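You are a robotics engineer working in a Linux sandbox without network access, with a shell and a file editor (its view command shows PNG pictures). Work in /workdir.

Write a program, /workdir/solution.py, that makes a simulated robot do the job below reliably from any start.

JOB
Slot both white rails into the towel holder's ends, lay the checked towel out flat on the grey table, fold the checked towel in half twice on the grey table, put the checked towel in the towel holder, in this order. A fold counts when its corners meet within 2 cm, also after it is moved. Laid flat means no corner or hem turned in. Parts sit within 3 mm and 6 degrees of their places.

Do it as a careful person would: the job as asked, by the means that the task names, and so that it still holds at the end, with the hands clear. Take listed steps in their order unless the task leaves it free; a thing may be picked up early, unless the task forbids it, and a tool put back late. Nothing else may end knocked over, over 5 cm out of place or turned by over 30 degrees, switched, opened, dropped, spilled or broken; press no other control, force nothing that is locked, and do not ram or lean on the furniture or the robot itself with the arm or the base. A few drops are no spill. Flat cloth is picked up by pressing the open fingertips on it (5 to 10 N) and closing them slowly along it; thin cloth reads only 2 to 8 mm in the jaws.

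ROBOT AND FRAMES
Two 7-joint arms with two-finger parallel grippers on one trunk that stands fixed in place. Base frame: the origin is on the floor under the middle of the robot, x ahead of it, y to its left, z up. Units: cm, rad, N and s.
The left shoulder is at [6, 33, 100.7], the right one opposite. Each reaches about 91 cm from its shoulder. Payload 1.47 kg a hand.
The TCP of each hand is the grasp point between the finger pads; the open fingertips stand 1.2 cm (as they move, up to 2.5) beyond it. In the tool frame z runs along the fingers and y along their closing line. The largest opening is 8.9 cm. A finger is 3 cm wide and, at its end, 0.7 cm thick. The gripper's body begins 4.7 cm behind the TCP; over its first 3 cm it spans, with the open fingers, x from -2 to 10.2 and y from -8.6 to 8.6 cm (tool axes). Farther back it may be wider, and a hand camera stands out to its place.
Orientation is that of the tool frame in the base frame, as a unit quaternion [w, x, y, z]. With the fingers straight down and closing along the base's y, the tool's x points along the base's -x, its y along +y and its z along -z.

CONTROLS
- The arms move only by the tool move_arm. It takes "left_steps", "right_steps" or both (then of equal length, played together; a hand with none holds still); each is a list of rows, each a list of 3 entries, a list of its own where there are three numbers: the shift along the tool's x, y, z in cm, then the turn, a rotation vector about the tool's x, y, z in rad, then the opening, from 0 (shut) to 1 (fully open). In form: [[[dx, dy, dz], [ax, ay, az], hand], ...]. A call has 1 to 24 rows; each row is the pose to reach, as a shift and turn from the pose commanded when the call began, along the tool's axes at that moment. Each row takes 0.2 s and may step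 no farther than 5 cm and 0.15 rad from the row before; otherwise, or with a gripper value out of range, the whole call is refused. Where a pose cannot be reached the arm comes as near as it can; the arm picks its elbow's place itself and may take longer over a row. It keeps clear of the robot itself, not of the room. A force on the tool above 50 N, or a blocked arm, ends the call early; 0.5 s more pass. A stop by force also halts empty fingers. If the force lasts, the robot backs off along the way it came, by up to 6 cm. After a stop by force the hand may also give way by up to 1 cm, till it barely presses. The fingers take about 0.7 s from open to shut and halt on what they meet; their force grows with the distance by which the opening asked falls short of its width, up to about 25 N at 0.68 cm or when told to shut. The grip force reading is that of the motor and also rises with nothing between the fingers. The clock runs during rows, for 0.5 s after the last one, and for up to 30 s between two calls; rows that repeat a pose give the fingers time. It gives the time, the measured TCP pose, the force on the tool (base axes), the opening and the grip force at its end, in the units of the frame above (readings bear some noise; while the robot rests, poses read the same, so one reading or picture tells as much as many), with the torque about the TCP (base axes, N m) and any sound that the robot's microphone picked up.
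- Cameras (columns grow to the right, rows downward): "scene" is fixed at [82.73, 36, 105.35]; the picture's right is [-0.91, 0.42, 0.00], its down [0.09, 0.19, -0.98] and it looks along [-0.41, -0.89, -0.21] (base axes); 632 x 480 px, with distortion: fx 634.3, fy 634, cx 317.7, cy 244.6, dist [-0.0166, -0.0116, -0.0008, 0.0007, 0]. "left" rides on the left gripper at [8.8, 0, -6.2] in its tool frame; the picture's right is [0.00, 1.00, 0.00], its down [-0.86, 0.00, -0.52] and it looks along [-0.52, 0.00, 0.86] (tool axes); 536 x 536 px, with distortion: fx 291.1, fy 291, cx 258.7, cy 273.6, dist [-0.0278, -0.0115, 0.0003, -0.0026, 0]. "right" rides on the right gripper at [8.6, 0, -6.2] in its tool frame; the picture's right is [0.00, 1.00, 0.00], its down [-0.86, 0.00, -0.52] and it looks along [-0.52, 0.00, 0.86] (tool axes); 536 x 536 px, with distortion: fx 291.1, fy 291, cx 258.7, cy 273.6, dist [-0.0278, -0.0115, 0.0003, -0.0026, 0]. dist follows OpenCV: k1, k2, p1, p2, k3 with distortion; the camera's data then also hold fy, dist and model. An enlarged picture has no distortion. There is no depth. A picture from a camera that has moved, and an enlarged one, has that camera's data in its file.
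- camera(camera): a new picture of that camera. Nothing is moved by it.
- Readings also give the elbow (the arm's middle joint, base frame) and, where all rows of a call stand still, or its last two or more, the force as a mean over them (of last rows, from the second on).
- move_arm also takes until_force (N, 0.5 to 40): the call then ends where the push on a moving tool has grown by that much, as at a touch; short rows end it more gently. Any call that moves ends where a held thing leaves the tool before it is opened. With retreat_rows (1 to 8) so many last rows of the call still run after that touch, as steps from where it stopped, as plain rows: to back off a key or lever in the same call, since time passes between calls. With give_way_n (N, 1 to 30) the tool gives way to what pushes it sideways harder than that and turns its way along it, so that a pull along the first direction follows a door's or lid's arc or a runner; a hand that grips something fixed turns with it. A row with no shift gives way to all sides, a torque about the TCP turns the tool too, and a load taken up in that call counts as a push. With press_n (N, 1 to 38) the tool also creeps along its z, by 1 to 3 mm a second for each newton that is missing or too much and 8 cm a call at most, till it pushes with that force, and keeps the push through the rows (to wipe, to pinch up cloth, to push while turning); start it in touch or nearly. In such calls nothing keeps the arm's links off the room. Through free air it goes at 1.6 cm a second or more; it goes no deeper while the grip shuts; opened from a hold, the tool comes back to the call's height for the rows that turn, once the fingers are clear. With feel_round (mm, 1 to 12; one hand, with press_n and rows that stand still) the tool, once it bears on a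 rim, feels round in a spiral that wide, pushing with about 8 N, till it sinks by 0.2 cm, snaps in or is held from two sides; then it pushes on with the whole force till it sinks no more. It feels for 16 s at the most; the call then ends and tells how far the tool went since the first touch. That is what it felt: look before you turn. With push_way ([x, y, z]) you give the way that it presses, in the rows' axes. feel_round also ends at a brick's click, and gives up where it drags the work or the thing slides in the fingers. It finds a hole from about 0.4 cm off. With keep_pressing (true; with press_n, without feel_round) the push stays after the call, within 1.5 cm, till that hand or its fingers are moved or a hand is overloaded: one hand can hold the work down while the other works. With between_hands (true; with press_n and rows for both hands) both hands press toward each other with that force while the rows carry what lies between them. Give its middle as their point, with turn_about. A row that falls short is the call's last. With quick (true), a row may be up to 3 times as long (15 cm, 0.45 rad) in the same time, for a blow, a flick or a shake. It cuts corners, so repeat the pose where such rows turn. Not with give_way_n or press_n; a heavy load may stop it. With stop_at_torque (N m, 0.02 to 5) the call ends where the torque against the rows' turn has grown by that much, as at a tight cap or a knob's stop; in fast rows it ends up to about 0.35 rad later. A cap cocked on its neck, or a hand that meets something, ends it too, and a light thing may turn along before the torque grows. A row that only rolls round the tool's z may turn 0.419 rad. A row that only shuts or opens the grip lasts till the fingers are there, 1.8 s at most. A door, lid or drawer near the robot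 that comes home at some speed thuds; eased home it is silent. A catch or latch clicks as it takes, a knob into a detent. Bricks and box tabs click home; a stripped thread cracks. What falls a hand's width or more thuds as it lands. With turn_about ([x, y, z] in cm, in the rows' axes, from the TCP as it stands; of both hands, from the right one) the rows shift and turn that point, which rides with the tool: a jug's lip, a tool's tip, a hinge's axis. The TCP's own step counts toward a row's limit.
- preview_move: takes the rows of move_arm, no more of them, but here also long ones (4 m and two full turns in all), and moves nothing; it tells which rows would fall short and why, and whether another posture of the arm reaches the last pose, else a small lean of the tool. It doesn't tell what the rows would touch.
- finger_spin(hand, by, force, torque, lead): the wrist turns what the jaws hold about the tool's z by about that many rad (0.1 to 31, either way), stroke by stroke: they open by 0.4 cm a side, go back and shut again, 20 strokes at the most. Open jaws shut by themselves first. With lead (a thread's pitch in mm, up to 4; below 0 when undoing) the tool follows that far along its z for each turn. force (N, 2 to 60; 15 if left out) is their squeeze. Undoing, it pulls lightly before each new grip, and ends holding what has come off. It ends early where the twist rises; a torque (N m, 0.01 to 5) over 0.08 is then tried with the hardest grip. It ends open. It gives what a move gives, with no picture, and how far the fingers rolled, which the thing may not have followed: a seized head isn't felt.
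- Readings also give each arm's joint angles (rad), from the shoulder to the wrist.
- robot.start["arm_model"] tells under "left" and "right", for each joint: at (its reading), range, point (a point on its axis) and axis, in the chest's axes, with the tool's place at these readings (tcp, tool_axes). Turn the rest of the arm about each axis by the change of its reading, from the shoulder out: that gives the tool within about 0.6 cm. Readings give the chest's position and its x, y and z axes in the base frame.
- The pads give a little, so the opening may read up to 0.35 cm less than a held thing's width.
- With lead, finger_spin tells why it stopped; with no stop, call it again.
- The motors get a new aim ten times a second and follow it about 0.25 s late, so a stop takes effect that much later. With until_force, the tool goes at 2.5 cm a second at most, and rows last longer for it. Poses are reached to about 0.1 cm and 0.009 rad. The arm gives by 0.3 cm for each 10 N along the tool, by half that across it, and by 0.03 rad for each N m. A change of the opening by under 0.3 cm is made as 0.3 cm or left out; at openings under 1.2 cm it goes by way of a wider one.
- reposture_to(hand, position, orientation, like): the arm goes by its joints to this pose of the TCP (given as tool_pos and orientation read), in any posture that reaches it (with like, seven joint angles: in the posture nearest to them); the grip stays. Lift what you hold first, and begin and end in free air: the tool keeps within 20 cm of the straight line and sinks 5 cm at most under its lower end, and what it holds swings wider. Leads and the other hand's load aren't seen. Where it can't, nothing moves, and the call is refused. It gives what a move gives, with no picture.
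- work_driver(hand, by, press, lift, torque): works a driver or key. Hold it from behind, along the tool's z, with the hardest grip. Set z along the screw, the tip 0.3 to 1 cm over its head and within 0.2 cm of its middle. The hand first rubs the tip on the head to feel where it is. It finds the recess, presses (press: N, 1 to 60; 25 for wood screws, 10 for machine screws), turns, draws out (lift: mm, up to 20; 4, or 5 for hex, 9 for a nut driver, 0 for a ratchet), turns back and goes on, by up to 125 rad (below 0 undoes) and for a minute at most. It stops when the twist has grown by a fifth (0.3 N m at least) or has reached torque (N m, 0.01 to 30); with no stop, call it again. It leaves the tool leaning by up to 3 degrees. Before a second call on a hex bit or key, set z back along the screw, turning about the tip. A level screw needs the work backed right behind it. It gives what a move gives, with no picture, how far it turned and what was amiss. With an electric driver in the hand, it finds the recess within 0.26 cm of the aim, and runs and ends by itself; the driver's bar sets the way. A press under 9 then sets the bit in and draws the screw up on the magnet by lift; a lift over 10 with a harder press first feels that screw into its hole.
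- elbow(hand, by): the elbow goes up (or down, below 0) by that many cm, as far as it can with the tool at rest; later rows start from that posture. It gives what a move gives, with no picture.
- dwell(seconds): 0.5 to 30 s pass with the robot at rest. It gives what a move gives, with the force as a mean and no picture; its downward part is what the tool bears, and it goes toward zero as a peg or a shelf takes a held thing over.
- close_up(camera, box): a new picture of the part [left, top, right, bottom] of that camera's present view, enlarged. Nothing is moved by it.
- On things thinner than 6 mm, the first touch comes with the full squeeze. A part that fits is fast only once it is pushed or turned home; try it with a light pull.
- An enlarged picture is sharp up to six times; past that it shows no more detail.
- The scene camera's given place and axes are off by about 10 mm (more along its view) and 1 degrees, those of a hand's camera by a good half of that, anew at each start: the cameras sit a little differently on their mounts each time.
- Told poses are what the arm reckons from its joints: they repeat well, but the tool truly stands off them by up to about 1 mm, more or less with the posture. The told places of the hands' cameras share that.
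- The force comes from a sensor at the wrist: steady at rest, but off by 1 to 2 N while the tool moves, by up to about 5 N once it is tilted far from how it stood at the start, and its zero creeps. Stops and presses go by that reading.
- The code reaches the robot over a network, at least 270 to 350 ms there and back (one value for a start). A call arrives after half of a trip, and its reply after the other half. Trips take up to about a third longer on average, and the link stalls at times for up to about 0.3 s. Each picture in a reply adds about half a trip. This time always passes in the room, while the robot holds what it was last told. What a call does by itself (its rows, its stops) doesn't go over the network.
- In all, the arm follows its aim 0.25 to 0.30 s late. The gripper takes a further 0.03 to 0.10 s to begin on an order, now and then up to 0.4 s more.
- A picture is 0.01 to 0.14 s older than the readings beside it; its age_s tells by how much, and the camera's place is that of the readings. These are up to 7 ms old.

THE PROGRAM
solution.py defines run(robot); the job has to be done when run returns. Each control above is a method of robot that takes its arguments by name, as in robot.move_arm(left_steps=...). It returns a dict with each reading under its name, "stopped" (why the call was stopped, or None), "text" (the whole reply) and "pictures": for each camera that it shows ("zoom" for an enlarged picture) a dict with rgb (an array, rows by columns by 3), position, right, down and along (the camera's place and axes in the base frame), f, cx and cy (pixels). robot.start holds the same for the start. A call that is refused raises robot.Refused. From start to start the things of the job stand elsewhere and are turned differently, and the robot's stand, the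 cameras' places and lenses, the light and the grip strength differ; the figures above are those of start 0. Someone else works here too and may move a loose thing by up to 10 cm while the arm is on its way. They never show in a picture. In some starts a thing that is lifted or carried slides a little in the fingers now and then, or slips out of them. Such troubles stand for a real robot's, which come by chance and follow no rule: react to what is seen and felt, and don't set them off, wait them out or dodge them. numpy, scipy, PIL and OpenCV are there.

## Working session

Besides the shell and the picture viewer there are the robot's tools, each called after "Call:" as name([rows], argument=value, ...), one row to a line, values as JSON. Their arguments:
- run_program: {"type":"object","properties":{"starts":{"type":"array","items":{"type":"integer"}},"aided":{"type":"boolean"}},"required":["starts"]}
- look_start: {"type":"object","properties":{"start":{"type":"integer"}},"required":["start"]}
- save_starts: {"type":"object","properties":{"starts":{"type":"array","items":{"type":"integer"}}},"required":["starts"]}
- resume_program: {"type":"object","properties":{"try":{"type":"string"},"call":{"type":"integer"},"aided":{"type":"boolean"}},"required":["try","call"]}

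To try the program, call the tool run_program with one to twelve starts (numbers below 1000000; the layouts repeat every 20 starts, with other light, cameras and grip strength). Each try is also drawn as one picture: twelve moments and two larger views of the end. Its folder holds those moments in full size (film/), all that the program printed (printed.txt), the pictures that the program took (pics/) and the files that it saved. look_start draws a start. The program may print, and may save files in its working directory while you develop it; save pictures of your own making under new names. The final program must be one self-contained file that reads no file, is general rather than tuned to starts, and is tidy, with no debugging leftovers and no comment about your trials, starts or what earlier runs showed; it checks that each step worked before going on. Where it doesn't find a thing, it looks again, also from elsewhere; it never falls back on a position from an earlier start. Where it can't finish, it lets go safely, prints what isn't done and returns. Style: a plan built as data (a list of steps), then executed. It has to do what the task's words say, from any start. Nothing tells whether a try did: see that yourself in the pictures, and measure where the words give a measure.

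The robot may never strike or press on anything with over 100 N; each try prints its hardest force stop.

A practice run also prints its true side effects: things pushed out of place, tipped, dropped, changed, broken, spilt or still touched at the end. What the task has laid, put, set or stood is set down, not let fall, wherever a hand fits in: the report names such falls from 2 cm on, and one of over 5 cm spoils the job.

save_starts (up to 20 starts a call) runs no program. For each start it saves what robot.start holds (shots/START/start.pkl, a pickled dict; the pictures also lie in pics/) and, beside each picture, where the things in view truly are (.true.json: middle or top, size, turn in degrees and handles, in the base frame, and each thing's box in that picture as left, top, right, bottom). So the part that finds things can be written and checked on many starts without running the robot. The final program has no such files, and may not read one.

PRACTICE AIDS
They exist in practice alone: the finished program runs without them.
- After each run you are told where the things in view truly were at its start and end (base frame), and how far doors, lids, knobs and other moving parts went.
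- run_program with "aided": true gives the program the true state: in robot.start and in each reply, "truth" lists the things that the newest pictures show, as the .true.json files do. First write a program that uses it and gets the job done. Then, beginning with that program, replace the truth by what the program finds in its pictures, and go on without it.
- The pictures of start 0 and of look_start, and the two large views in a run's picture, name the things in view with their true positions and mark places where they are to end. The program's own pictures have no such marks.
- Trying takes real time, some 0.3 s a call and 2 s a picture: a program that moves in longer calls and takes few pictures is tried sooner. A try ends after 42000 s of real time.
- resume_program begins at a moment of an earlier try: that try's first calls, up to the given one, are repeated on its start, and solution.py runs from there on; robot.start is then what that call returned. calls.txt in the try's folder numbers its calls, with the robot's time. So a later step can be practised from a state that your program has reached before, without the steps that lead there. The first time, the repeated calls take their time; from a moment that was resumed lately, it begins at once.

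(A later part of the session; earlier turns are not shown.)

```bash
cd /workdir; wc -l src/*; cat src/70_folds*
```

```text
    76 src/00_head.py
   249 src/10_arms.py
   146 src/20_view.py
   288 src/30_holder.py
   302 src/40_rails.py
   257 src/50_cloth.py
   479 src/60_towel.py
   170 src/70_folds.py
   162 src/80_stow.py
    92 src/90_plan.py
  2221 total
# ---------------------------------------------------------------- folding the towel

CREASE_GAP, RIDGE_GAPS = 4.8, (4.1, 4.4, 4.8)
HEM_INSET, CLOSED_INSET = 1.8, 1.0
RIDGE_LIFT = 4.0
TWO_LAYERS_PINCHED, TWO_LAYERS_HUNG = (0.36, 1.0), 0.33
BRUSH, LOW_LEAN, RETREAT = 11.0, 0.75, 2.8


@dataclass
class Fold:
    """How a fold is made: the hands pinch the crease at both ends, lift it and lay it down toward the robot.

    turn is the hands' yaw against the way ahead, and landing tells what the place needs where the towel is laid.
    lean is how far the hands lie back as the towel first touches: the less it bends there, the less its layers shift.
    A double towel is laid down in one quick stroke, which gives its layers no time to shift.
    """
    double: bool
    turn: float
    lean: float
    landing: Needs


FIRST_FOLD = Fold(False, PI / 2, 0.6, Needs(
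    (0.5, 1.1),
    (("anything", 3.5, (12, 15, 17, 17)), ("low things", 2, (18, 0, 18, 17)), ("tall things", 2, (22, 20, 25, 17))),
    ((SHOULDER["left"], (10, 0), 40, 67), (SHOULDER["right"], (-10, 0), 34, 67), (SHOULDER["right"], (-19, 15), 28, 99),
     (SHOULDER["right"], (-11, -15), 34, 99),
     (np.zeros(2), (-19, 15), 28, 99), (SHOULDER["left"], (23, 15), 40, 78), (SHOULDER["right"], (23, -15), 40, 78))))
SECOND_FOLD = Fold(True, 3 * PI / 2, 1.4, Needs(
    (-0.35, 0.1),
    (("anything", 5, (9, 15, 14, 12)), ("low things", 2, (20, 0, 13, 13)), ("tall things", 2, (22, 9, 13, 21))),
    ((SHOULDER["left"], (20, 10), 40, 77), (SHOULDER["right"], (20, -10), 40, 77), (SHOULDER["left"], (-8, 10), 50, 99),
     (SHOULDER["right"], (-8, -10), 45, 99), (np.zeros(2), (-8, 0), 46, 99))))

Outline = collections.namedtuple("Outline", "ground distance length width stray taper notch")
HALF = Outline(TABLE_Z + 0.4, 36, 34.8, 25.2, 1.6, 1.5, None)
QUARTER = Outline(TABLE_Z + 0.8, 30, 24.7, 17.85, 1.3, 1.0, 1.65)
STOWED = Outline(FLOOR_Z + 0.8, 30, 25.2, 18.2, 1.5, 1.5, 1.8)


class Folder(TowelHands):
    """Folds the flat towel. packet is where it lies after a fold, facing along the crease to the left."""

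    def __init__(self, arms, spreader):
        super().__init__(arms)
        self.spreader = spreader
        self.packet = self.crease = self.half = self.flap = None

    def find_crease(self, fold):
        """Finds the line that halves the towel's long sides; gives where the hands are to pinch it, along those sides."""
        corners = self.spreader.cloth.quadrangle()[0]
        ends, sides = (corners[[0, 2]] + corners[[1, 3]]) / 2, corners[[0, 3]] - corners[[1, 2]]
        left, right = HEM_INSET, CLOSED_INSET if fold.double else HEM_INSET
        self.crease = Spot(ends.mean(0), nearest_turn(angle_of(ends[1] - ends[0]) - PI / 2, 0)).moved(0, (right - left) / 2)
        self.half = (np.linalg.norm(ends[1] - ends[0]) - left - right) / 2
        self.flap = np.linalg.norm(sides, axis=1).mean() / 2
        self.turns = dict.fromkeys(HANDS, fold.turn + nearest_turn(angle_of(sides.sum(0)) - self.crease.angle, 0))
        log("crease", self.crease.centre, math.degrees(self.crease.angle), "skew", 1000 * (self.turns["left"] - fold.turn))
        self.arms.go(self.pair(self.crease, self.half + 4, 21, gap=CREASE_GAP))
        return {hand: (self.crease.at(0, SIDE[hand] * self.half), self.crease.angle + self.turns[hand]) for hand in HANDS}

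    def pinch_single(self):
        self.pinch(self.find_crease(FIRST_FOLD), CREASE_GAP)
        truth('scene')

    def pinch_double(self):
        """Raises a ridge in both layers from the edge where they are joined, and then pinches it at the hems.

        If the lower layer is not caught, the ridge is laid flat again.
        """
        places = self.find_crease(SECOND_FOLD)
        point, yaw = places["right"]
        self.pinch({"right": places["right"]}, CREASE_GAP)
        span = 2 * self.half - 3
        lifted = self.crease.at(0, span - math.sqrt(span**2 - RIDGE_LIFT**2) - self.half)
        self.move({"right": fingertips_at("right", at_height(lifted, TABLE_Z + 0.3 + RIDGE_LIFT), yaw, 0.0)}, step=1.4)
        if self.arms.width("right") > TWO_LAYERS_HUNG:
            for gap in RIDGE_GAPS:
                with contextlib.suppress(Missed):
                    self.pinch({"left": places["left"]}, gap, *TWO_LAYERS_PINCHED)
                    truth('scene')
                    return
                truth('scene')
        self.move({"right": fingertips_at("right", at_height(point, TABLE_Z + 0.4), yaw, 0.0)}, step=1.4)
        self.unpinch(["right"], CREASE_GAP)
        raise Missed("the jaws do not catch the lower layer")

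    def fold_path(self, fold, landing, lean):
        """The legs that carry the hanging towel to a landing, brush it down there, jerk it straight and leave it.

        The jerk takes up the slack that friction would leave in the outer layers. Each stage of the last three
        is a way ahead of where the crease is to lie, a height and a lean.
        """
        crease, drop, low = self.crease, self.flap - 1.2, min(lean, LOW_LEAN)
        end = landing.moved(-drop / 2)
        start = end.moved(drop + BRUSH + 3)
        carry = [self.pair(Spot(crease.centre + share * (start.centre - crease.centre), crease.angle + share * (start.angle - crease.angle)),
                           self.half, drop + 4) for share in np.linspace(0, 1, 5)] + [self.pair(start, self.half, drop + 4, lean)]
        brush = [(drop + BRUSH + 2, drop + 1.2, lean)]
        jerk = [(3.5, 2, low), (1.5, 1.2, low), (0.5, 1, low), (0, 0.8, low)]
        if fold.double:
            jerk[:0] = [(drop + 2, drop - 5, lean), (9.5, 4, (lean + low) / 2), (7.5, 1.5, low), (7.5, 1.5, low),
                        (10, 2.3, low), (13, 3, low), (13, 3, low)]
        else:
            brush += [(drop + 2, drop - 3.5, lean), (9, 3.5, (lean + low) / 2), (7.5, 1.5, low), (13, 3, low)]
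        leave = [(-RETREAT * math.sin(low), 0.35 + RETREAT * math.cos(low), low), (4, 19, low)]
        return carry, *([self.pair(end.moved(ahead), self.half, height, leant, gap) for ahead, height, leant in part]
                        for part, gap in ((brush, 0.0), (jerk, 0.0), (leave, 1.5)))

    def choose_landing(self, fold):
        """The best place for the folded towel that the arms can follow it to, and the lean that they manage there."""
        landings = list(self.spreader.table.spots(*fold.landing))
        for k, less in sorted(itertools.product(range(len(landings)), range(4)), key=lambda way: way[0] + 5 * way[1]):
            way = landings[k], fold.lean * (1 - 0.15 * less)
            if self.arms.can_go(*itertools.chain(*self.fold_path(fold, *way))):
                return way
        return landings[0], 0.3

    def fold(self, fold):
        """Lifts the pinched crease and lays the towel down."""
        landing, lean = self.choose_landing(fold)
        log("landing", landing.centre, math.degrees(landing.angle), lean)
        carry, brush, jerk, leave = self.fold_path(fold, landing, lean)
        self.move(carry[0], step=2.5)
        truth('scene')
        if fold.double and min(self.arms.width(hand) for hand in HANDS) < TWO_LAYERS_HUNG:
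            raise Slipped("the lower layer has left the jaws")
        self.move(*carry[1:], step=2, rest=3)
        self.move(*brush, step=2)
        log("hover", [self.arms.readings[hand + "_joint angles"] for hand in HANDS])
        truth('scene')
        self.arms.step_through(jerk, quick=True)
        log("laid", [self.arms.readings[hand + "_joint angles"] for hand in HANDS])
        truth('scene')
        self.spreader.where, self.packet = landing.centre, Spot(landing.centre, landing.angle + PI / 2)
        self.arms.holding.clear()
        self.arms.go({hand: self.arms.shifted(hand, 0, 1.5) for hand in HANDS})
        with contextlib.suppress(OutOfReach):
            self.arms.go(leave[0], step=1)
            self.arms.go(leave[1])
        log("left", [self.arms.readings[hand + "_joint angles"] for hand in HANDS])
        self.arms.park()

    def check(self, outline):
        """Sees that the folded towel has no more than the outline that it has when its corners meet."""
        cloth = self.spreader.observe(outline.distance, outline.ground)
        corners, stray = cloth.quadrangle()
        self.packet = Spot(corners.mean(0), nearest_turn(angle_of((corners[[0, 3]] - corners[[1, 2]]).sum(0)), self.packet.angle))
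        dump("packet", self.packet)
        sides, (length, width) = side_lengths(corners), cloth.chart.box_round(cloth.mask)[2:]
        log("folded", sides, stray, (length, width), corners.ravel())
        truth()
        if (stray > outline.stray or length > outline.length or width > outline.width or abs(sides[1] - sides[3]) > outline.taper or
                (outline.notch and self.measure_notch(corners, outline.ground) > outline.notch)):
            raise Trouble("the towel's corners do not meet")
        if outline is not STOWED and self.spreader.table.room(corners, "low things").min() < 0:
            raise Trouble("the folded towel does not lie on the bare table")

    def measure_notch(self, corners, ground):
        """Looks closely at the place where the towel's four corners lie on each other."""
        k = np.argmin(np.linalg.norm(corners - self.packet.at(TOWEL_LENGTH / 4, -TOWEL_WIDTH / 4), axis=1))
        view = self.spreader.eye.look(corners[k], 21)
        dump("corner", (view, corners, k))
        cloth = Cloth(view, corners[k], self.spreader.table.edge, ground)
        notch = cloth.notch(corners[k], [unit(corners[(k + side) % 4] - corners[k]) for side in (-1, 1)])
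        log("notch", notch)
        return notch
```

```bash
cd /workdir; cat src/10_arms* src/80_stow* src/90_plan*
```

```text
# ---------------------------------------------------------------- arms

SHOULDER = {"left": np.array([6.0, 33.0, 100.7]), "right": np.array([6.0, -33.0, 100.7])}
WRIST_BACK, WRIST_ASIDE, WRIST_RANGE = 24.68, 7.6, 63.8
FULL_GAP, FINGER_WIDTH, FINGER_THICKNESS = 8.89, 3.0, 0.7
ROWS_PER_CALL = 24
ROW_TURN = 0.135


def orientation(yaw, lean=(0.0, 0.0)):
    """Tool axes with the fingers down, turned by yaw and then leant toward the given (x, y).

    At yaw 0 the jaws close along y and the camera is on the robot's side.
    """
    tip = Rotation.from_rotvec([lean[1], -lean[0], 0.0])
    return (tip * Rotation.from_euler("z", yaw)).as_matrix() @ np.diag([-1.0, 1.0, -1.0])


def outward(hand, pos):
    return unit(np.asarray(pos)[:2] - SHOULDER[hand][:2])


def easy_yaw(hand, pos):
    """The yaw in the middle of the wrist's range."""
    return angle_of(outward(hand, pos)) + PI


def closing_yaw(hand, pos, line):
    """The easier of the two yaws that close the jaws along this line."""
    return nearest_turn(angle_of(line) - PI / 2, easy_yaw(hand, pos))


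def stretch(hand, pos, axes):
    """How far the wrist is from the shoulder in this pose."""
    span = np.asarray(pos) - WRIST_BACK * axes[:, 2] - SHOULDER[hand]
    along = span @ axes[:, 2]
    return math.hypot(along, math.sqrt(max(span @ span - along**2, 0.0)) - WRIST_ASIDE)


def lean_to_reach(hand, pos, lean=(0.0, 0.0), way=None, limit=WRIST_RANGE):
    """The given lean, with as little added along way (default: outward) as brings pos into reach."""
    out = outward(hand, pos)
    way = out if way is None else unit(way) * math.copysign(1.0, np.dot(way, out))
    lean = np.asarray(lean, float)
    amounts = np.arange(0.0, 1.8, 0.01)
    spans = []
    for amount in amounts:
        spans.append(stretch(hand, pos, orientation(0.0, lean + amount * way)))
        if spans[-1] <= limit:
            break
    return lean + amounts[int(np.argmin(spans))] * way


def tip_length(gap):
    """How far the fingertips stand beyond the TCP at this opening."""
    return 2.5 - 0.0155 * gap**2


@dataclass
class Aim:
    """Where a hand is to go. A yaw or gap of None stays as it is."""
    pos: np.ndarray
    yaw: float = None
    gap: float = None
    lean: tuple = (0.0, 0.0)

    @classmethod
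    def of(cls, pos, axes):
        fingers = axes[:, 2]
        sideways = np.linalg.norm(fingers[:2])
        lean = fingers[:2] * math.atan2(sideways, -fingers[2]) / max(sideways, 1e-9)
        turn = orientation(0.0, lean).T @ axes
        return cls(pos, -math.atan2(turn[1, 0], turn[0, 0]), None, lean)


def fingertips_at(hand, point, yaw, gap=None, lean=(0.0, 0.0)):
    """The pose that has the fingertips over this point, with their lowest edge at its height.

    Near the table the hand leans for reach across its closing line, so that both fingers stay level.
    """
    pos, length = np.asarray(point, float) + [0, 0, 2.5], tip_length(gap or 0.0)
    half_size = np.array([FINGER_WIDTH / 2, (gap or 0.0) / 2 + FINGER_THICKNESS])
    low = point[2] < TABLE_Z + 10 and abs(heading(yaw) @ outward(hand, pos)) > 0.5
    for _ in range(3):
        full_lean = lean_to_reach(hand, pos, lean, heading(yaw) if low else None)
        axes = orientation(yaw, full_lean)
        pos = point - length * axes[:, 2] + [0, 0, half_size @ abs(axes[2, :2])]
    return Aim(pos, yaw, gap, full_lean)


PARKED = {"left": Aim(np.array([28.0, 38.0, 108.0]), PI, FULL_GAP),
          "right": Aim(np.array([21.0, -66.0, 108.0]), PI, FULL_GAP)}
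PLAIN_POSTURE = {"left": [-0.2, 0.0, 0.0, 2.1, 0.0, 1.2, 0.0], "right": [-1.1, -0.2, 0.0, 2.1, 0.0, 1.2, 0.0]}
CLEAR_Z = 98.0


class Arms:
    """Moves the hands along straight legs and keeps their latest readings."""

    def __init__(self, robot):
        self.robot = robot
        self.readings = dict(robot.start)
        self.gap = {hand: self.width(hand) for hand in HANDS}
        self.holding = set()

    def call(self, control, **arguments):
        try:
            reply = getattr(self.robot, control)(**arguments)
        except self.robot.Refused as refusal:
            raise Trouble(f"{control} was refused: {refusal}") from refusal
        if control != "preview_move":
            self.readings.update(reply)
        return reply

    def pos(self, hand):
        return np.array(self.readings[hand + "_tool_pos"], float)

    def axes(self, hand):
        w, x, y, z = self.readings[hand + "_orientation"]
        return Rotation.from_quat([x, y, z, w]).as_matrix()

    def width(self, hand):
        return self.readings[hand + "_gripper_width"]

    def force(self, hand):
        return np.array(self.readings[hand + "_wrist_force"], float)

    def here(self, hand):
        """The present pose as an Aim."""
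        aim = Aim.of(self.pos(hand), self.axes(hand))
        roll = self.readings[hand + "_joint angles"][6] * (1 if hand == "left" else -1)
        return replace(aim, yaw=nearest_turn(aim.yaw, easy_yaw(hand, aim.pos) + roll, 2 * PI), gap=self.gap[hand])

    def _frames(self, legs, step):
        """Poses, one for each row, that lead through the legs; a leg maps hands to Aims."""
        last = {hand: self.here(hand) for leg in legs for hand in leg}
        frames = []
        for leg in legs:
            goal = dict(last)
            for hand, aim in leg.items():
                pos = np.asarray(aim.pos, float)
                yaw = last[hand].yaw if aim.yaw is None else nearest_turn(aim.yaw, easy_yaw(hand, pos), 2 * PI)
                goal[hand] = Aim(pos, yaw, last[hand].gap if aim.gap is None else aim.gap, lean_to_reach(hand, pos, aim.lean))
            count = max(max(np.linalg.norm(goal[hand].pos - last[hand].pos) / step,
                            math.hypot(goal[hand].yaw - last[hand].yaw,
                                       np.linalg.norm(goal[hand].lean - last[hand].lean)) / ROW_TURN, 1)
                        for hand in goal)
            while True:
                part = [{hand: self._between(hand, last[hand], goal[hand], share) for hand in goal}
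                        for share in np.linspace(0, 1, math.ceil(count) + 1)]
                turns = [Rotation.from_matrix(a[hand][1].T @ b[hand][1]).magnitude()
                         for a, b in zip(part, part[1:]) for hand in goal]
                if max(turns) <= ROW_TURN or count > 150:
                    break
                count *= 1.15
            frames += part[1:]
            last = goal
        return frames

    @staticmethod
    def _between(hand, start, end, share):
        pos = start.pos + share * (end.pos - start.pos)
        lean = lean_to_reach(hand, pos, start.lean + share * (end.lean - start.lean), limit=WRIST_RANGE + 0.7)
        return pos, orientation(start.yaw + share * (end.yaw - start.yaw), lean), end.gap

    def _rows(self, frames):
        rows = {}
        for hand in frames[0]:
            pos, axes = self.pos(hand), self.axes(hand)
            rows[hand + "_steps"] = [
                [(axes.T @ (p - pos)).tolist(), Rotation.from_matrix(axes.T @ r).as_rotvec().tolist(),
                 float(np.clip(gap / FULL_GAP, 0, 1))] for p, r, gap in (frame[hand] for frame in frames)]
        return rows

    def _away(self, frame):
        """How far the hands are from a frame; a radian counts as 5 cm."""
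        return max(math.dist(pos, self.pos(hand)) + 5 * Rotation.from_matrix(axes.T @ self.axes(hand)).magnitude()
                   for hand, (pos, axes, _) in frame.items())

    def play(self, frames, **options):
        """Runs the frames. True if they all ran, False if a touch that was asked for ended them.

        After a row that falls just short, the rest still run.
        """
        while frames:
            part, frames = frames[:ROWS_PER_CALL], frames[ROWS_PER_CALL:]
            reply = self.call("move_arm", **self._rows(part), **options)
            self.gap.update({hand: frame[2] for hand, frame in part[-1].items()})
            stopped, reached = reply["stopped"], min(range(len(part)), key=lambda k: self._away(part[k]))
            if stopped and "left the tool" in stopped:
                if any(f"{hand} hand" in stopped for hand in self.holding):
                    raise Slipped(stopped)
                frames = part[reached:] + frames
            elif stopped and "until_force" in options and "limit" not in stopped:
                return False
            elif stopped:
                raise (OutOfReach if "blocked" in stopped else Trouble)(stopped)
            elif "out of reach" in reply["text"]:
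                log("SHORT", reply["t"], reached, len(part), self._away(part[reached]), [line for line in reply["text"].splitlines() if "out of reach" in line], [reply[hand + "_joint angles"] for hand in part[0]])
                if self._away(part[reached]) > 1.8:
                    raise OutOfReach(next(line for line in reply["text"].splitlines() if "out of reach" in line))
                frames = part[reached + 1:] + frames
        return True

    def go(self, *legs, step=4.5, rest=0, **options):
        """Moves through the legs, at most step a row, then rests for so many rows."""
        frames = self._frames(legs, step)
        return self.play(frames + frames[-1:] * rest, **options)

    def step_through(self, legs, **options):
        """Moves through the legs with one row for each."""
        self.play([{hand: (aim.pos, orientation(aim.yaw, aim.lean), aim.gap) for hand, aim in leg.items()} for leg in legs], **options)

    def can_go(self, *legs):
        frames = self._frames(legs, 4.5)
        keep = np.unique(np.linspace(0, len(frames) - 1, ROWS_PER_CALL).round().astype(int))
        return "every row is in reach" in self.call("preview_move", **self._rows([frames[i] for i in keep]))

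    def shifted(self, hand, shift, gap=None):
        """The Aim that moves a hand by a shift without turning it."""
        return Aim(self.pos(hand) + shift, None, gap, self.here(hand).lean)

    def is_parked(self, hand):
        joints = np.subtract(self.readings[hand + "_joint angles"], PLAIN_POSTURE[hand])
        return math.dist(self.pos(hand), PARKED[hand].pos) < 2 and abs(joints[:6]).max() < 1.0

    def park(self, hands=HANDS):
        """Lifts these hands and takes them aside. An arm that has got twisted goes back to its plain posture."""
        hands = [hand for hand in hands if not self.is_parked(hand)]
        if hands:
            with contextlib.suppress(OutOfReach):
                self.go({hand: self.shifted(hand, [0, 0, max(0.0, CLEAR_Z - self.pos(hand)[2])]) for hand in hands},
                        {hand: PARKED[hand] for hand in hands})
        hands = [hand for hand in hands if not self.is_parked(hand)]
        for hand, out in itertools.product(hands, (10, 0, -10)):
            pos = self.pos(hand)
            if pos[2] < CLEAR_Z - 4:
                with contextlib.suppress(OutOfReach):
                    self.go({hand: Aim(at_height(pos[:2] + out * outward(hand, pos), CLEAR_Z))})
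        for hand in hands:
            log("REPOSTURE", hand, self.readings["t"], self.pos(hand), self.readings[hand + "_joint angles"])
            x, y, z, w = Rotation.from_matrix(orientation(PARKED[hand].yaw)).as_quat()
            self.call("reposture_to", hand=hand, position=PARKED[hand].pos.tolist(), orientation=[w, x, y, z], like=PLAIN_POSTURE[hand])
            log("   ->", self.readings["t"], self.pos(hand), self.readings[hand + "_joint angles"])

    def fingertips(self, hand):
        return self.pos(hand) + tip_length(self.width(hand)) * self.axes(hand)[:, 2]


# ---------------------------------------------------------------- putting the folded towel in the holder

PACKET_LENGTH, PACKET_WIDTH, PACKET_THICKNESS = TOWEL_LENGTH / 2, TOWEL_WIDTH / 2, 0.3
SLIDE_PRESS, SLIDE_LEAD, GATE_GAP = 4.0, 3.5, 4.2
SCOOP_DEPTH, SCOOP_OUTSIDE, FOUR_LAYERS = 4.4, 1.5, (0.36, 1.05)
TOW_HEIGHT, TOW_LEAN, TOW_LENGTH = 9.0, -0.15, 12.0
TAIL_HOME, TAIL_RADIUS = 7.6, 8.0


def packet_border(spot):
    return spot.border(PACKET_LENGTH / 2, PACKET_LENGTH / 2, PACKET_WIDTH / 2, PACKET_WIDTH / 2)


def handier_turn(spots):
    """How far the right wrist must twist to close the jaws along each of these spots, and its yaw against them."""
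    return min((max(abs(nearest_turn(spot.angle + turn - easy_yaw("right", spot.centre), 0, 2 * PI)) for spot in spots), turn)
               for turn in (PI / 2, -PI / 2))


@dataclass
class Route:
    """How the folded towel is towed to its home: it comes in askew by bend, and its tail follows an arc."""
    home: Spot
    bend: float

    def tail(self, share):
        """Where the part that trails on the ground is, with this share of the bend still to go."""
        bend = share * self.bend
        return Spot(self.home.at(TAIL_HOME + TAIL_RADIUS * abs(math.sin(bend)), math.copysign(TAIL_RADIUS * (1 - math.cos(bend)), bend)),
                    self.home.angle + bend)

    def gate(self):
        """Where the towel lies before the holder when the tow begins."""
        entry = self.tail(1)
        rim = max(entry.locate(corner)[0] for corner in rectangle(self.home.centre, self.home.angle, *HOLDER_SIZE[:2]))
        return entry.moved(rim + GATE_GAP + PACKET_LENGTH / 2)

    def tow(self):
        """The hand's places on the way, each with a height and a lean."""
        end = self.home.moved(SCOOP_DEPTH - PACKET_LENGTH / 2)
        return ([(self.tail(1).moved(-3), TOW_HEIGHT, TOW_LEAN)] +
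                [(self.tail(share).moved(share - 1 - TOW_LENGTH), TOW_HEIGHT - 2 + 2 * share, TOW_LEAN) for share in np.linspace(1, 0, 6)] +
                [(end.moved(0.3), 3.0, 0.0), (end.moved(-0.2), 1.5, 0.0)])


class Stower(TowelHands):
    """Tows the folded towel into the holder. Its loose end never hangs, so that its layers stay as they are.

    Its spots face from the towel's closed edge, where all layers are joined, to that loose end.
    """

    def __init__(self, arms, folder, work):
        super().__init__(arms)
        self.folder, self.spreader, self.work = folder, folder.spreader, work
        self.route = None
        self.deeper = itertools.cycle((0.0, -0.45, 0.45))

    def confirm_holder(self):
        self.work.confirm()
        self.spreader.follow(self.work.holder)

    def slide_path(self, gate):
        start = self.folder.packet
        swing = nearest_turn(gate.angle - start.angle, 0, 2 * PI)
        return [Spot(start.centre + share * (gate.centre - start.centre), start.angle + share * swing) for share in np.linspace(0, 1, 7)]

    def route_cost(self, route):
        table, gate = self.spreader.table, route.gate()
        path, edge = self.slide_path(gate), gate.moved(SCOOP_DEPTH / 2 - PACKET_LENGTH / 2)
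        spans = [math.dist(point, SHOULDER["right"][:2]) for point in (gate.at(-SLIDE_LEAD), edge.centre)]
        twist = max(handier_turn(path)[0], handier_turn([edge] + [spot for spot, _, _ in route.tow()])[0])
        crowded = max(max(1 - table.room(packet_border(spot), "low things").min(),
                          -table.room(spot.moved(-SLIDE_LEAD).border(9, 9, 11, 11), "tall things").min(), 0) for spot in path[1:])
        return (3 * route.bend**2 + excess(np.array(spans), 25, UPRIGHT_REACH - 1).max()**2 / 2 + 20 * max(twist - 2.2, 0) + 5 * crowded +
                max(1 - table.room(packet_border(gate)).min(), 0)**2 / 4)

    def slide(self, gate):
        """Presses the open fingertips on the towel, and slides it over the table to the gate."""
        arms, path = self.arms, self.slide_path(gate)
        turn = handier_turn(path)[1]

        def over(spot, z):
            return {"right": fingertips_at("right", at_height(spot.at(-SLIDE_LEAD), z), spot.angle + turn, FULL_GAP)}

        arms.go(over(path[0], HOVER_Z), rest=1)
        self.descend(over(path[0], TABLE_Z + 1.0))
        arms.step_through([over(path[0], TABLE_Z + 0.6)] * 4, press_n=SLIDE_PRESS)
        arms.go(*[over(spot, arms.fingertips("right")[2]) for spot in path[1:]], step=1.5, press_n=SLIDE_PRESS)
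        log("slid", arms.fingertips("right"), arms.force("right"), arms.here("right").lean)
        self.raise_hands(["right"])
        self.spreader.where, self.folder.packet = gate.centre, gate

    def line_up(self):
        """Chooses the route into the holder, and slides the towel till it is seen to lie at its gate."""
        holder = self.work.holder
        self.route = min((Route(Spot(holder.centre[:2], holder.angle + half_turns * PI), bend)
                          for half_turns in (0, 1) for bend in np.linspace(-1.5, 1.5, 61)), key=self.route_cost)
        gate = self.route.gate()
        log("route", self.route.home.centre, math.degrees(self.route.home.angle), self.route.bend, gate.centre, self.route_cost(self.route))
        for _ in range(4):
            packet = self.folder.packet
            log("at gate?", gate.locate(packet.centre), nearest_turn(packet.angle - gate.angle, 0, 2 * PI))
            if math.dist(packet.centre, gate.centre) < 1.2 and math.cos(packet.angle - gate.angle) > 0.995:
                return
            self.slide(gate)
            self.folder.check(QUARTER)
        raise Trouble("the folded towel does not follow the hand")

    def scoop(self):
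        """Gathers all layers at the closed edge into the right hand: one finger pins them, the other comes from outside."""
        arms, wide, edge = self.arms, SCOOP_DEPTH + SCOOP_OUTSIDE, self.folder.packet.moved(next(self.deeper) - PACKET_LENGTH / 2)
        self.turns["right"] = turn = handier_turn([edge] + [spot for spot, _, _ in self.route.tow()])[1]

        def pose(gap, z):
            """The hand tilts so that the outer finger is on the table while the inner one is on the cloth."""
            thickness = np.interp(gap, [2, wide - 1.5], [PACKET_THICKNESS + 0.15, PACKET_THICKNESS])
            return {"right": fingertips_at("right", at_height(edge.at(SCOOP_DEPTH - gap / 2), z), edge.angle + turn, gap,
                                           math.asin(thickness / (gap + FINGER_THICKNESS)) * heading(edge.angle))}

        arms.go(pose(wide, HOVER_Z), rest=1)
        self.descend(pose(wide, TABLE_Z + 0.4))
        arms.step_through([pose(gap, TABLE_Z) for gap in [wide] * 4 + [*np.linspace(wide, 1.3, 13)[1:]]], press_n=PRESS)
        log("scooping", arms.fingertips("right"), arms.width("right"), arms.force("right"), arms.here("right").lean)
        self.work_jaws(["right"], [0.0], press_n=PRESS)
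        log("scoop", arms.fingertips("right"), arms.width("right"))
        truth('scene')
        if excess(arms.width("right"), *FOUR_LAYERS):
            self.let_go(edge.moved(SCOOP_DEPTH), 0.5)
            raise Missed("the jaws did not catch the layers of the folded towel neatly")
        arms.holding.add("right")

    def towing(self, spot, height, lean=0.0, gap=0.0):
        return {"right": fingertips_at("right", at_height(spot.centre, TABLE_Z + height), spot.angle + self.turns["right"], gap,
                                       lean * heading(spot.angle))}

    def let_go(self, spot, height):
        """Opens the jaws with the inner finger standing still, so that the gathered edge unrolls."""
        self.arms.holding.clear()
        self.arms.go(self.towing(spot, height), *[self.towing(spot.moved(-gap / 2), height, gap=gap) for gap in np.linspace(1.3, 4.8, 6)], rest=2)
        self.raise_hands(["right"])

    def tow(self):
        grip, path = self.folder.packet.moved(SCOOP_DEPTH - PACKET_LENGTH / 2), self.route.tow()
        self.move(self.towing(grip.moved(-0.3), 3), self.towing(grip.moved(-3), TOW_HEIGHT, TOW_LEAN), step=1.5, rest=1)
        truth('scene')
        self.move(*[self.towing(*place) for place in path[:2]], step=1.5)
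        truth('scene')
        self.move(*[self.towing(*place) for place in path[2:]], step=1.4, rest=1)
        log("stow force", self.arms.force("right"))
        truth('scene')
        self.let_go(*path[-1][:2])
        self.spreader.where, self.folder.packet = self.route.home.centre, self.route.home

    def check(self):
        """Sees that the towel lies inside the holder, still folded."""
        self.folder.check(STOWED)
        log("in holder", self.route.home.locate(self.folder.packet.centre), self.folder.packet.angle - self.route.home.angle)
        corners = at_height(self.spreader.cloth.quadrangle()[0], FLOOR_Z)
        if (abs(self.work.holder.to_local(corners)[:, :2]) > [SLOT_OFFSET, HOLDER_SIZE[1] / 2]).any():
            raise Trouble("the towel is not wholly inside the holder")


# ---------------------------------------------------------------- the plan

PATIENCE = 2400.0


@dataclass
class Step:
    """act raises Trouble unless it has worked. The hands are then freed, and the work goes back to a named step.

    Where back_to names several, they take turns from one failure to the next.
    """
    name: str
    act: Callable
    free_hands: Callable
    back_to: list
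    tries: int = 8


def clear_away(arms):
    """Opens both hands and takes them away from the work."""
    arms.holding.clear()
    arms.go({hand: arms.shifted(hand, 0, FULL_GAP) for hand in HANDS})
    arms.park()


def make_plan(arms):
    eye = Eye(arms)
    work, spreader = HolderWork(arms, eye), Spreader(arms, eye)
    folder = Folder(arms, spreader)
    stower = Stower(arms, folder, work)
    clear, put_down = partial(clear_away, arms), spreader.put_down
    log(keep(arms, eye, work, spreader, folder, stower))
    aside, rails, survey = "take the hands aside", "find the rails", "find room on the table"
    hang, flat, stowed = "take the towel by a corner", "lay the towel flat", "see that it lies folded in the holder"
    half, quarter = "see that the first fold meets", "see that the second fold meets"
    return [
        Step(aside, arms.park, clear, [aside]),
        Step("calibrate the camera", work.calibrate, clear, [aside]),
        Step(rails, work.inspect, clear, [rails]),
        Step("slot the first rail", partial(work.fill, 1), clear, [rails]),
        Step("slot the second rail", partial(work.fill, 2), clear, [rails]),
        Step(survey, lambda: spreader.survey(work.holder), clear, [survey]),
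        Step(hang, spreader.take_corner, put_down, [hang]),
        Step("take the opposite corner", spreader.take_diagonal, put_down, [hang], 12),
        Step("take it by a hem", spreader.take_hem, put_down, [hang], 12),
        Step("lay it down by that hem", spreader.lay_back, put_down, [hang]),
        Step(flat, spreader.lay_flat, put_down, [hang]),
        Step("pinch its middle", folder.pinch_single, put_down, [flat]),
        Step("fold it in half", partial(folder.fold, FIRST_FOLD), put_down, [hang]),
        Step(half, partial(folder.check, HALF), clear, [flat]),
        Step("pinch its new middle", folder.pinch_double, put_down, [half, flat], 12),
        Step("fold it in half again", partial(folder.fold, SECOND_FOLD), put_down, [hang]),
        Step("look at the holder again", stower.confirm_holder, clear, [rails]),
        Step(quarter, partial(folder.check, QUARTER), clear, [hang]),
        Step("slide the folded towel up to the holder", stower.line_up, clear, [quarter]),
        Step("gather its closed edge", stower.scoop, clear, [quarter]),
        Step("draw it into the holder", stower.tow, put_down, [quarter]),
        Step(stowed, stower.check, clear, [hang]),
        Step("take the hands clear", clear, clear, [stowed]),
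    ]


def execute(plan, arms):
    """Works through the plan; gives the steps that are left undone."""
    names, failures, index = [step.name for step in plan], collections.Counter(), 0
    while index < len(plan):
        step = plan[index]
        try:
            log(begin(step))
            step.act()
            index += 1
        except Trouble as trouble:
            print(f"Could not {step.name}: {trouble}.")
            log("TROUBLE", repr(trouble))
            with contextlib.suppress(Trouble):
                step.free_hands()
            index = names.index(step.back_to[failures[step.name] % len(step.back_to)])
            failures[step.name] += 1
            if failures[step.name] == step.tries or arms.readings["t"] > PATIENCE:
                break
    return plan[index:]


def run(robot):
    arms = Arms(robot)
    undone = execute(make_plan(arms), arms)
    if undone:
        with contextlib.suppress(Trouble):
            clear_away(arms)
        print("Not done: " + "; ".join(step.name for step in undone) + ".")
    else:
        print("The rails are slotted, and the folded towel is in the holder.")
```

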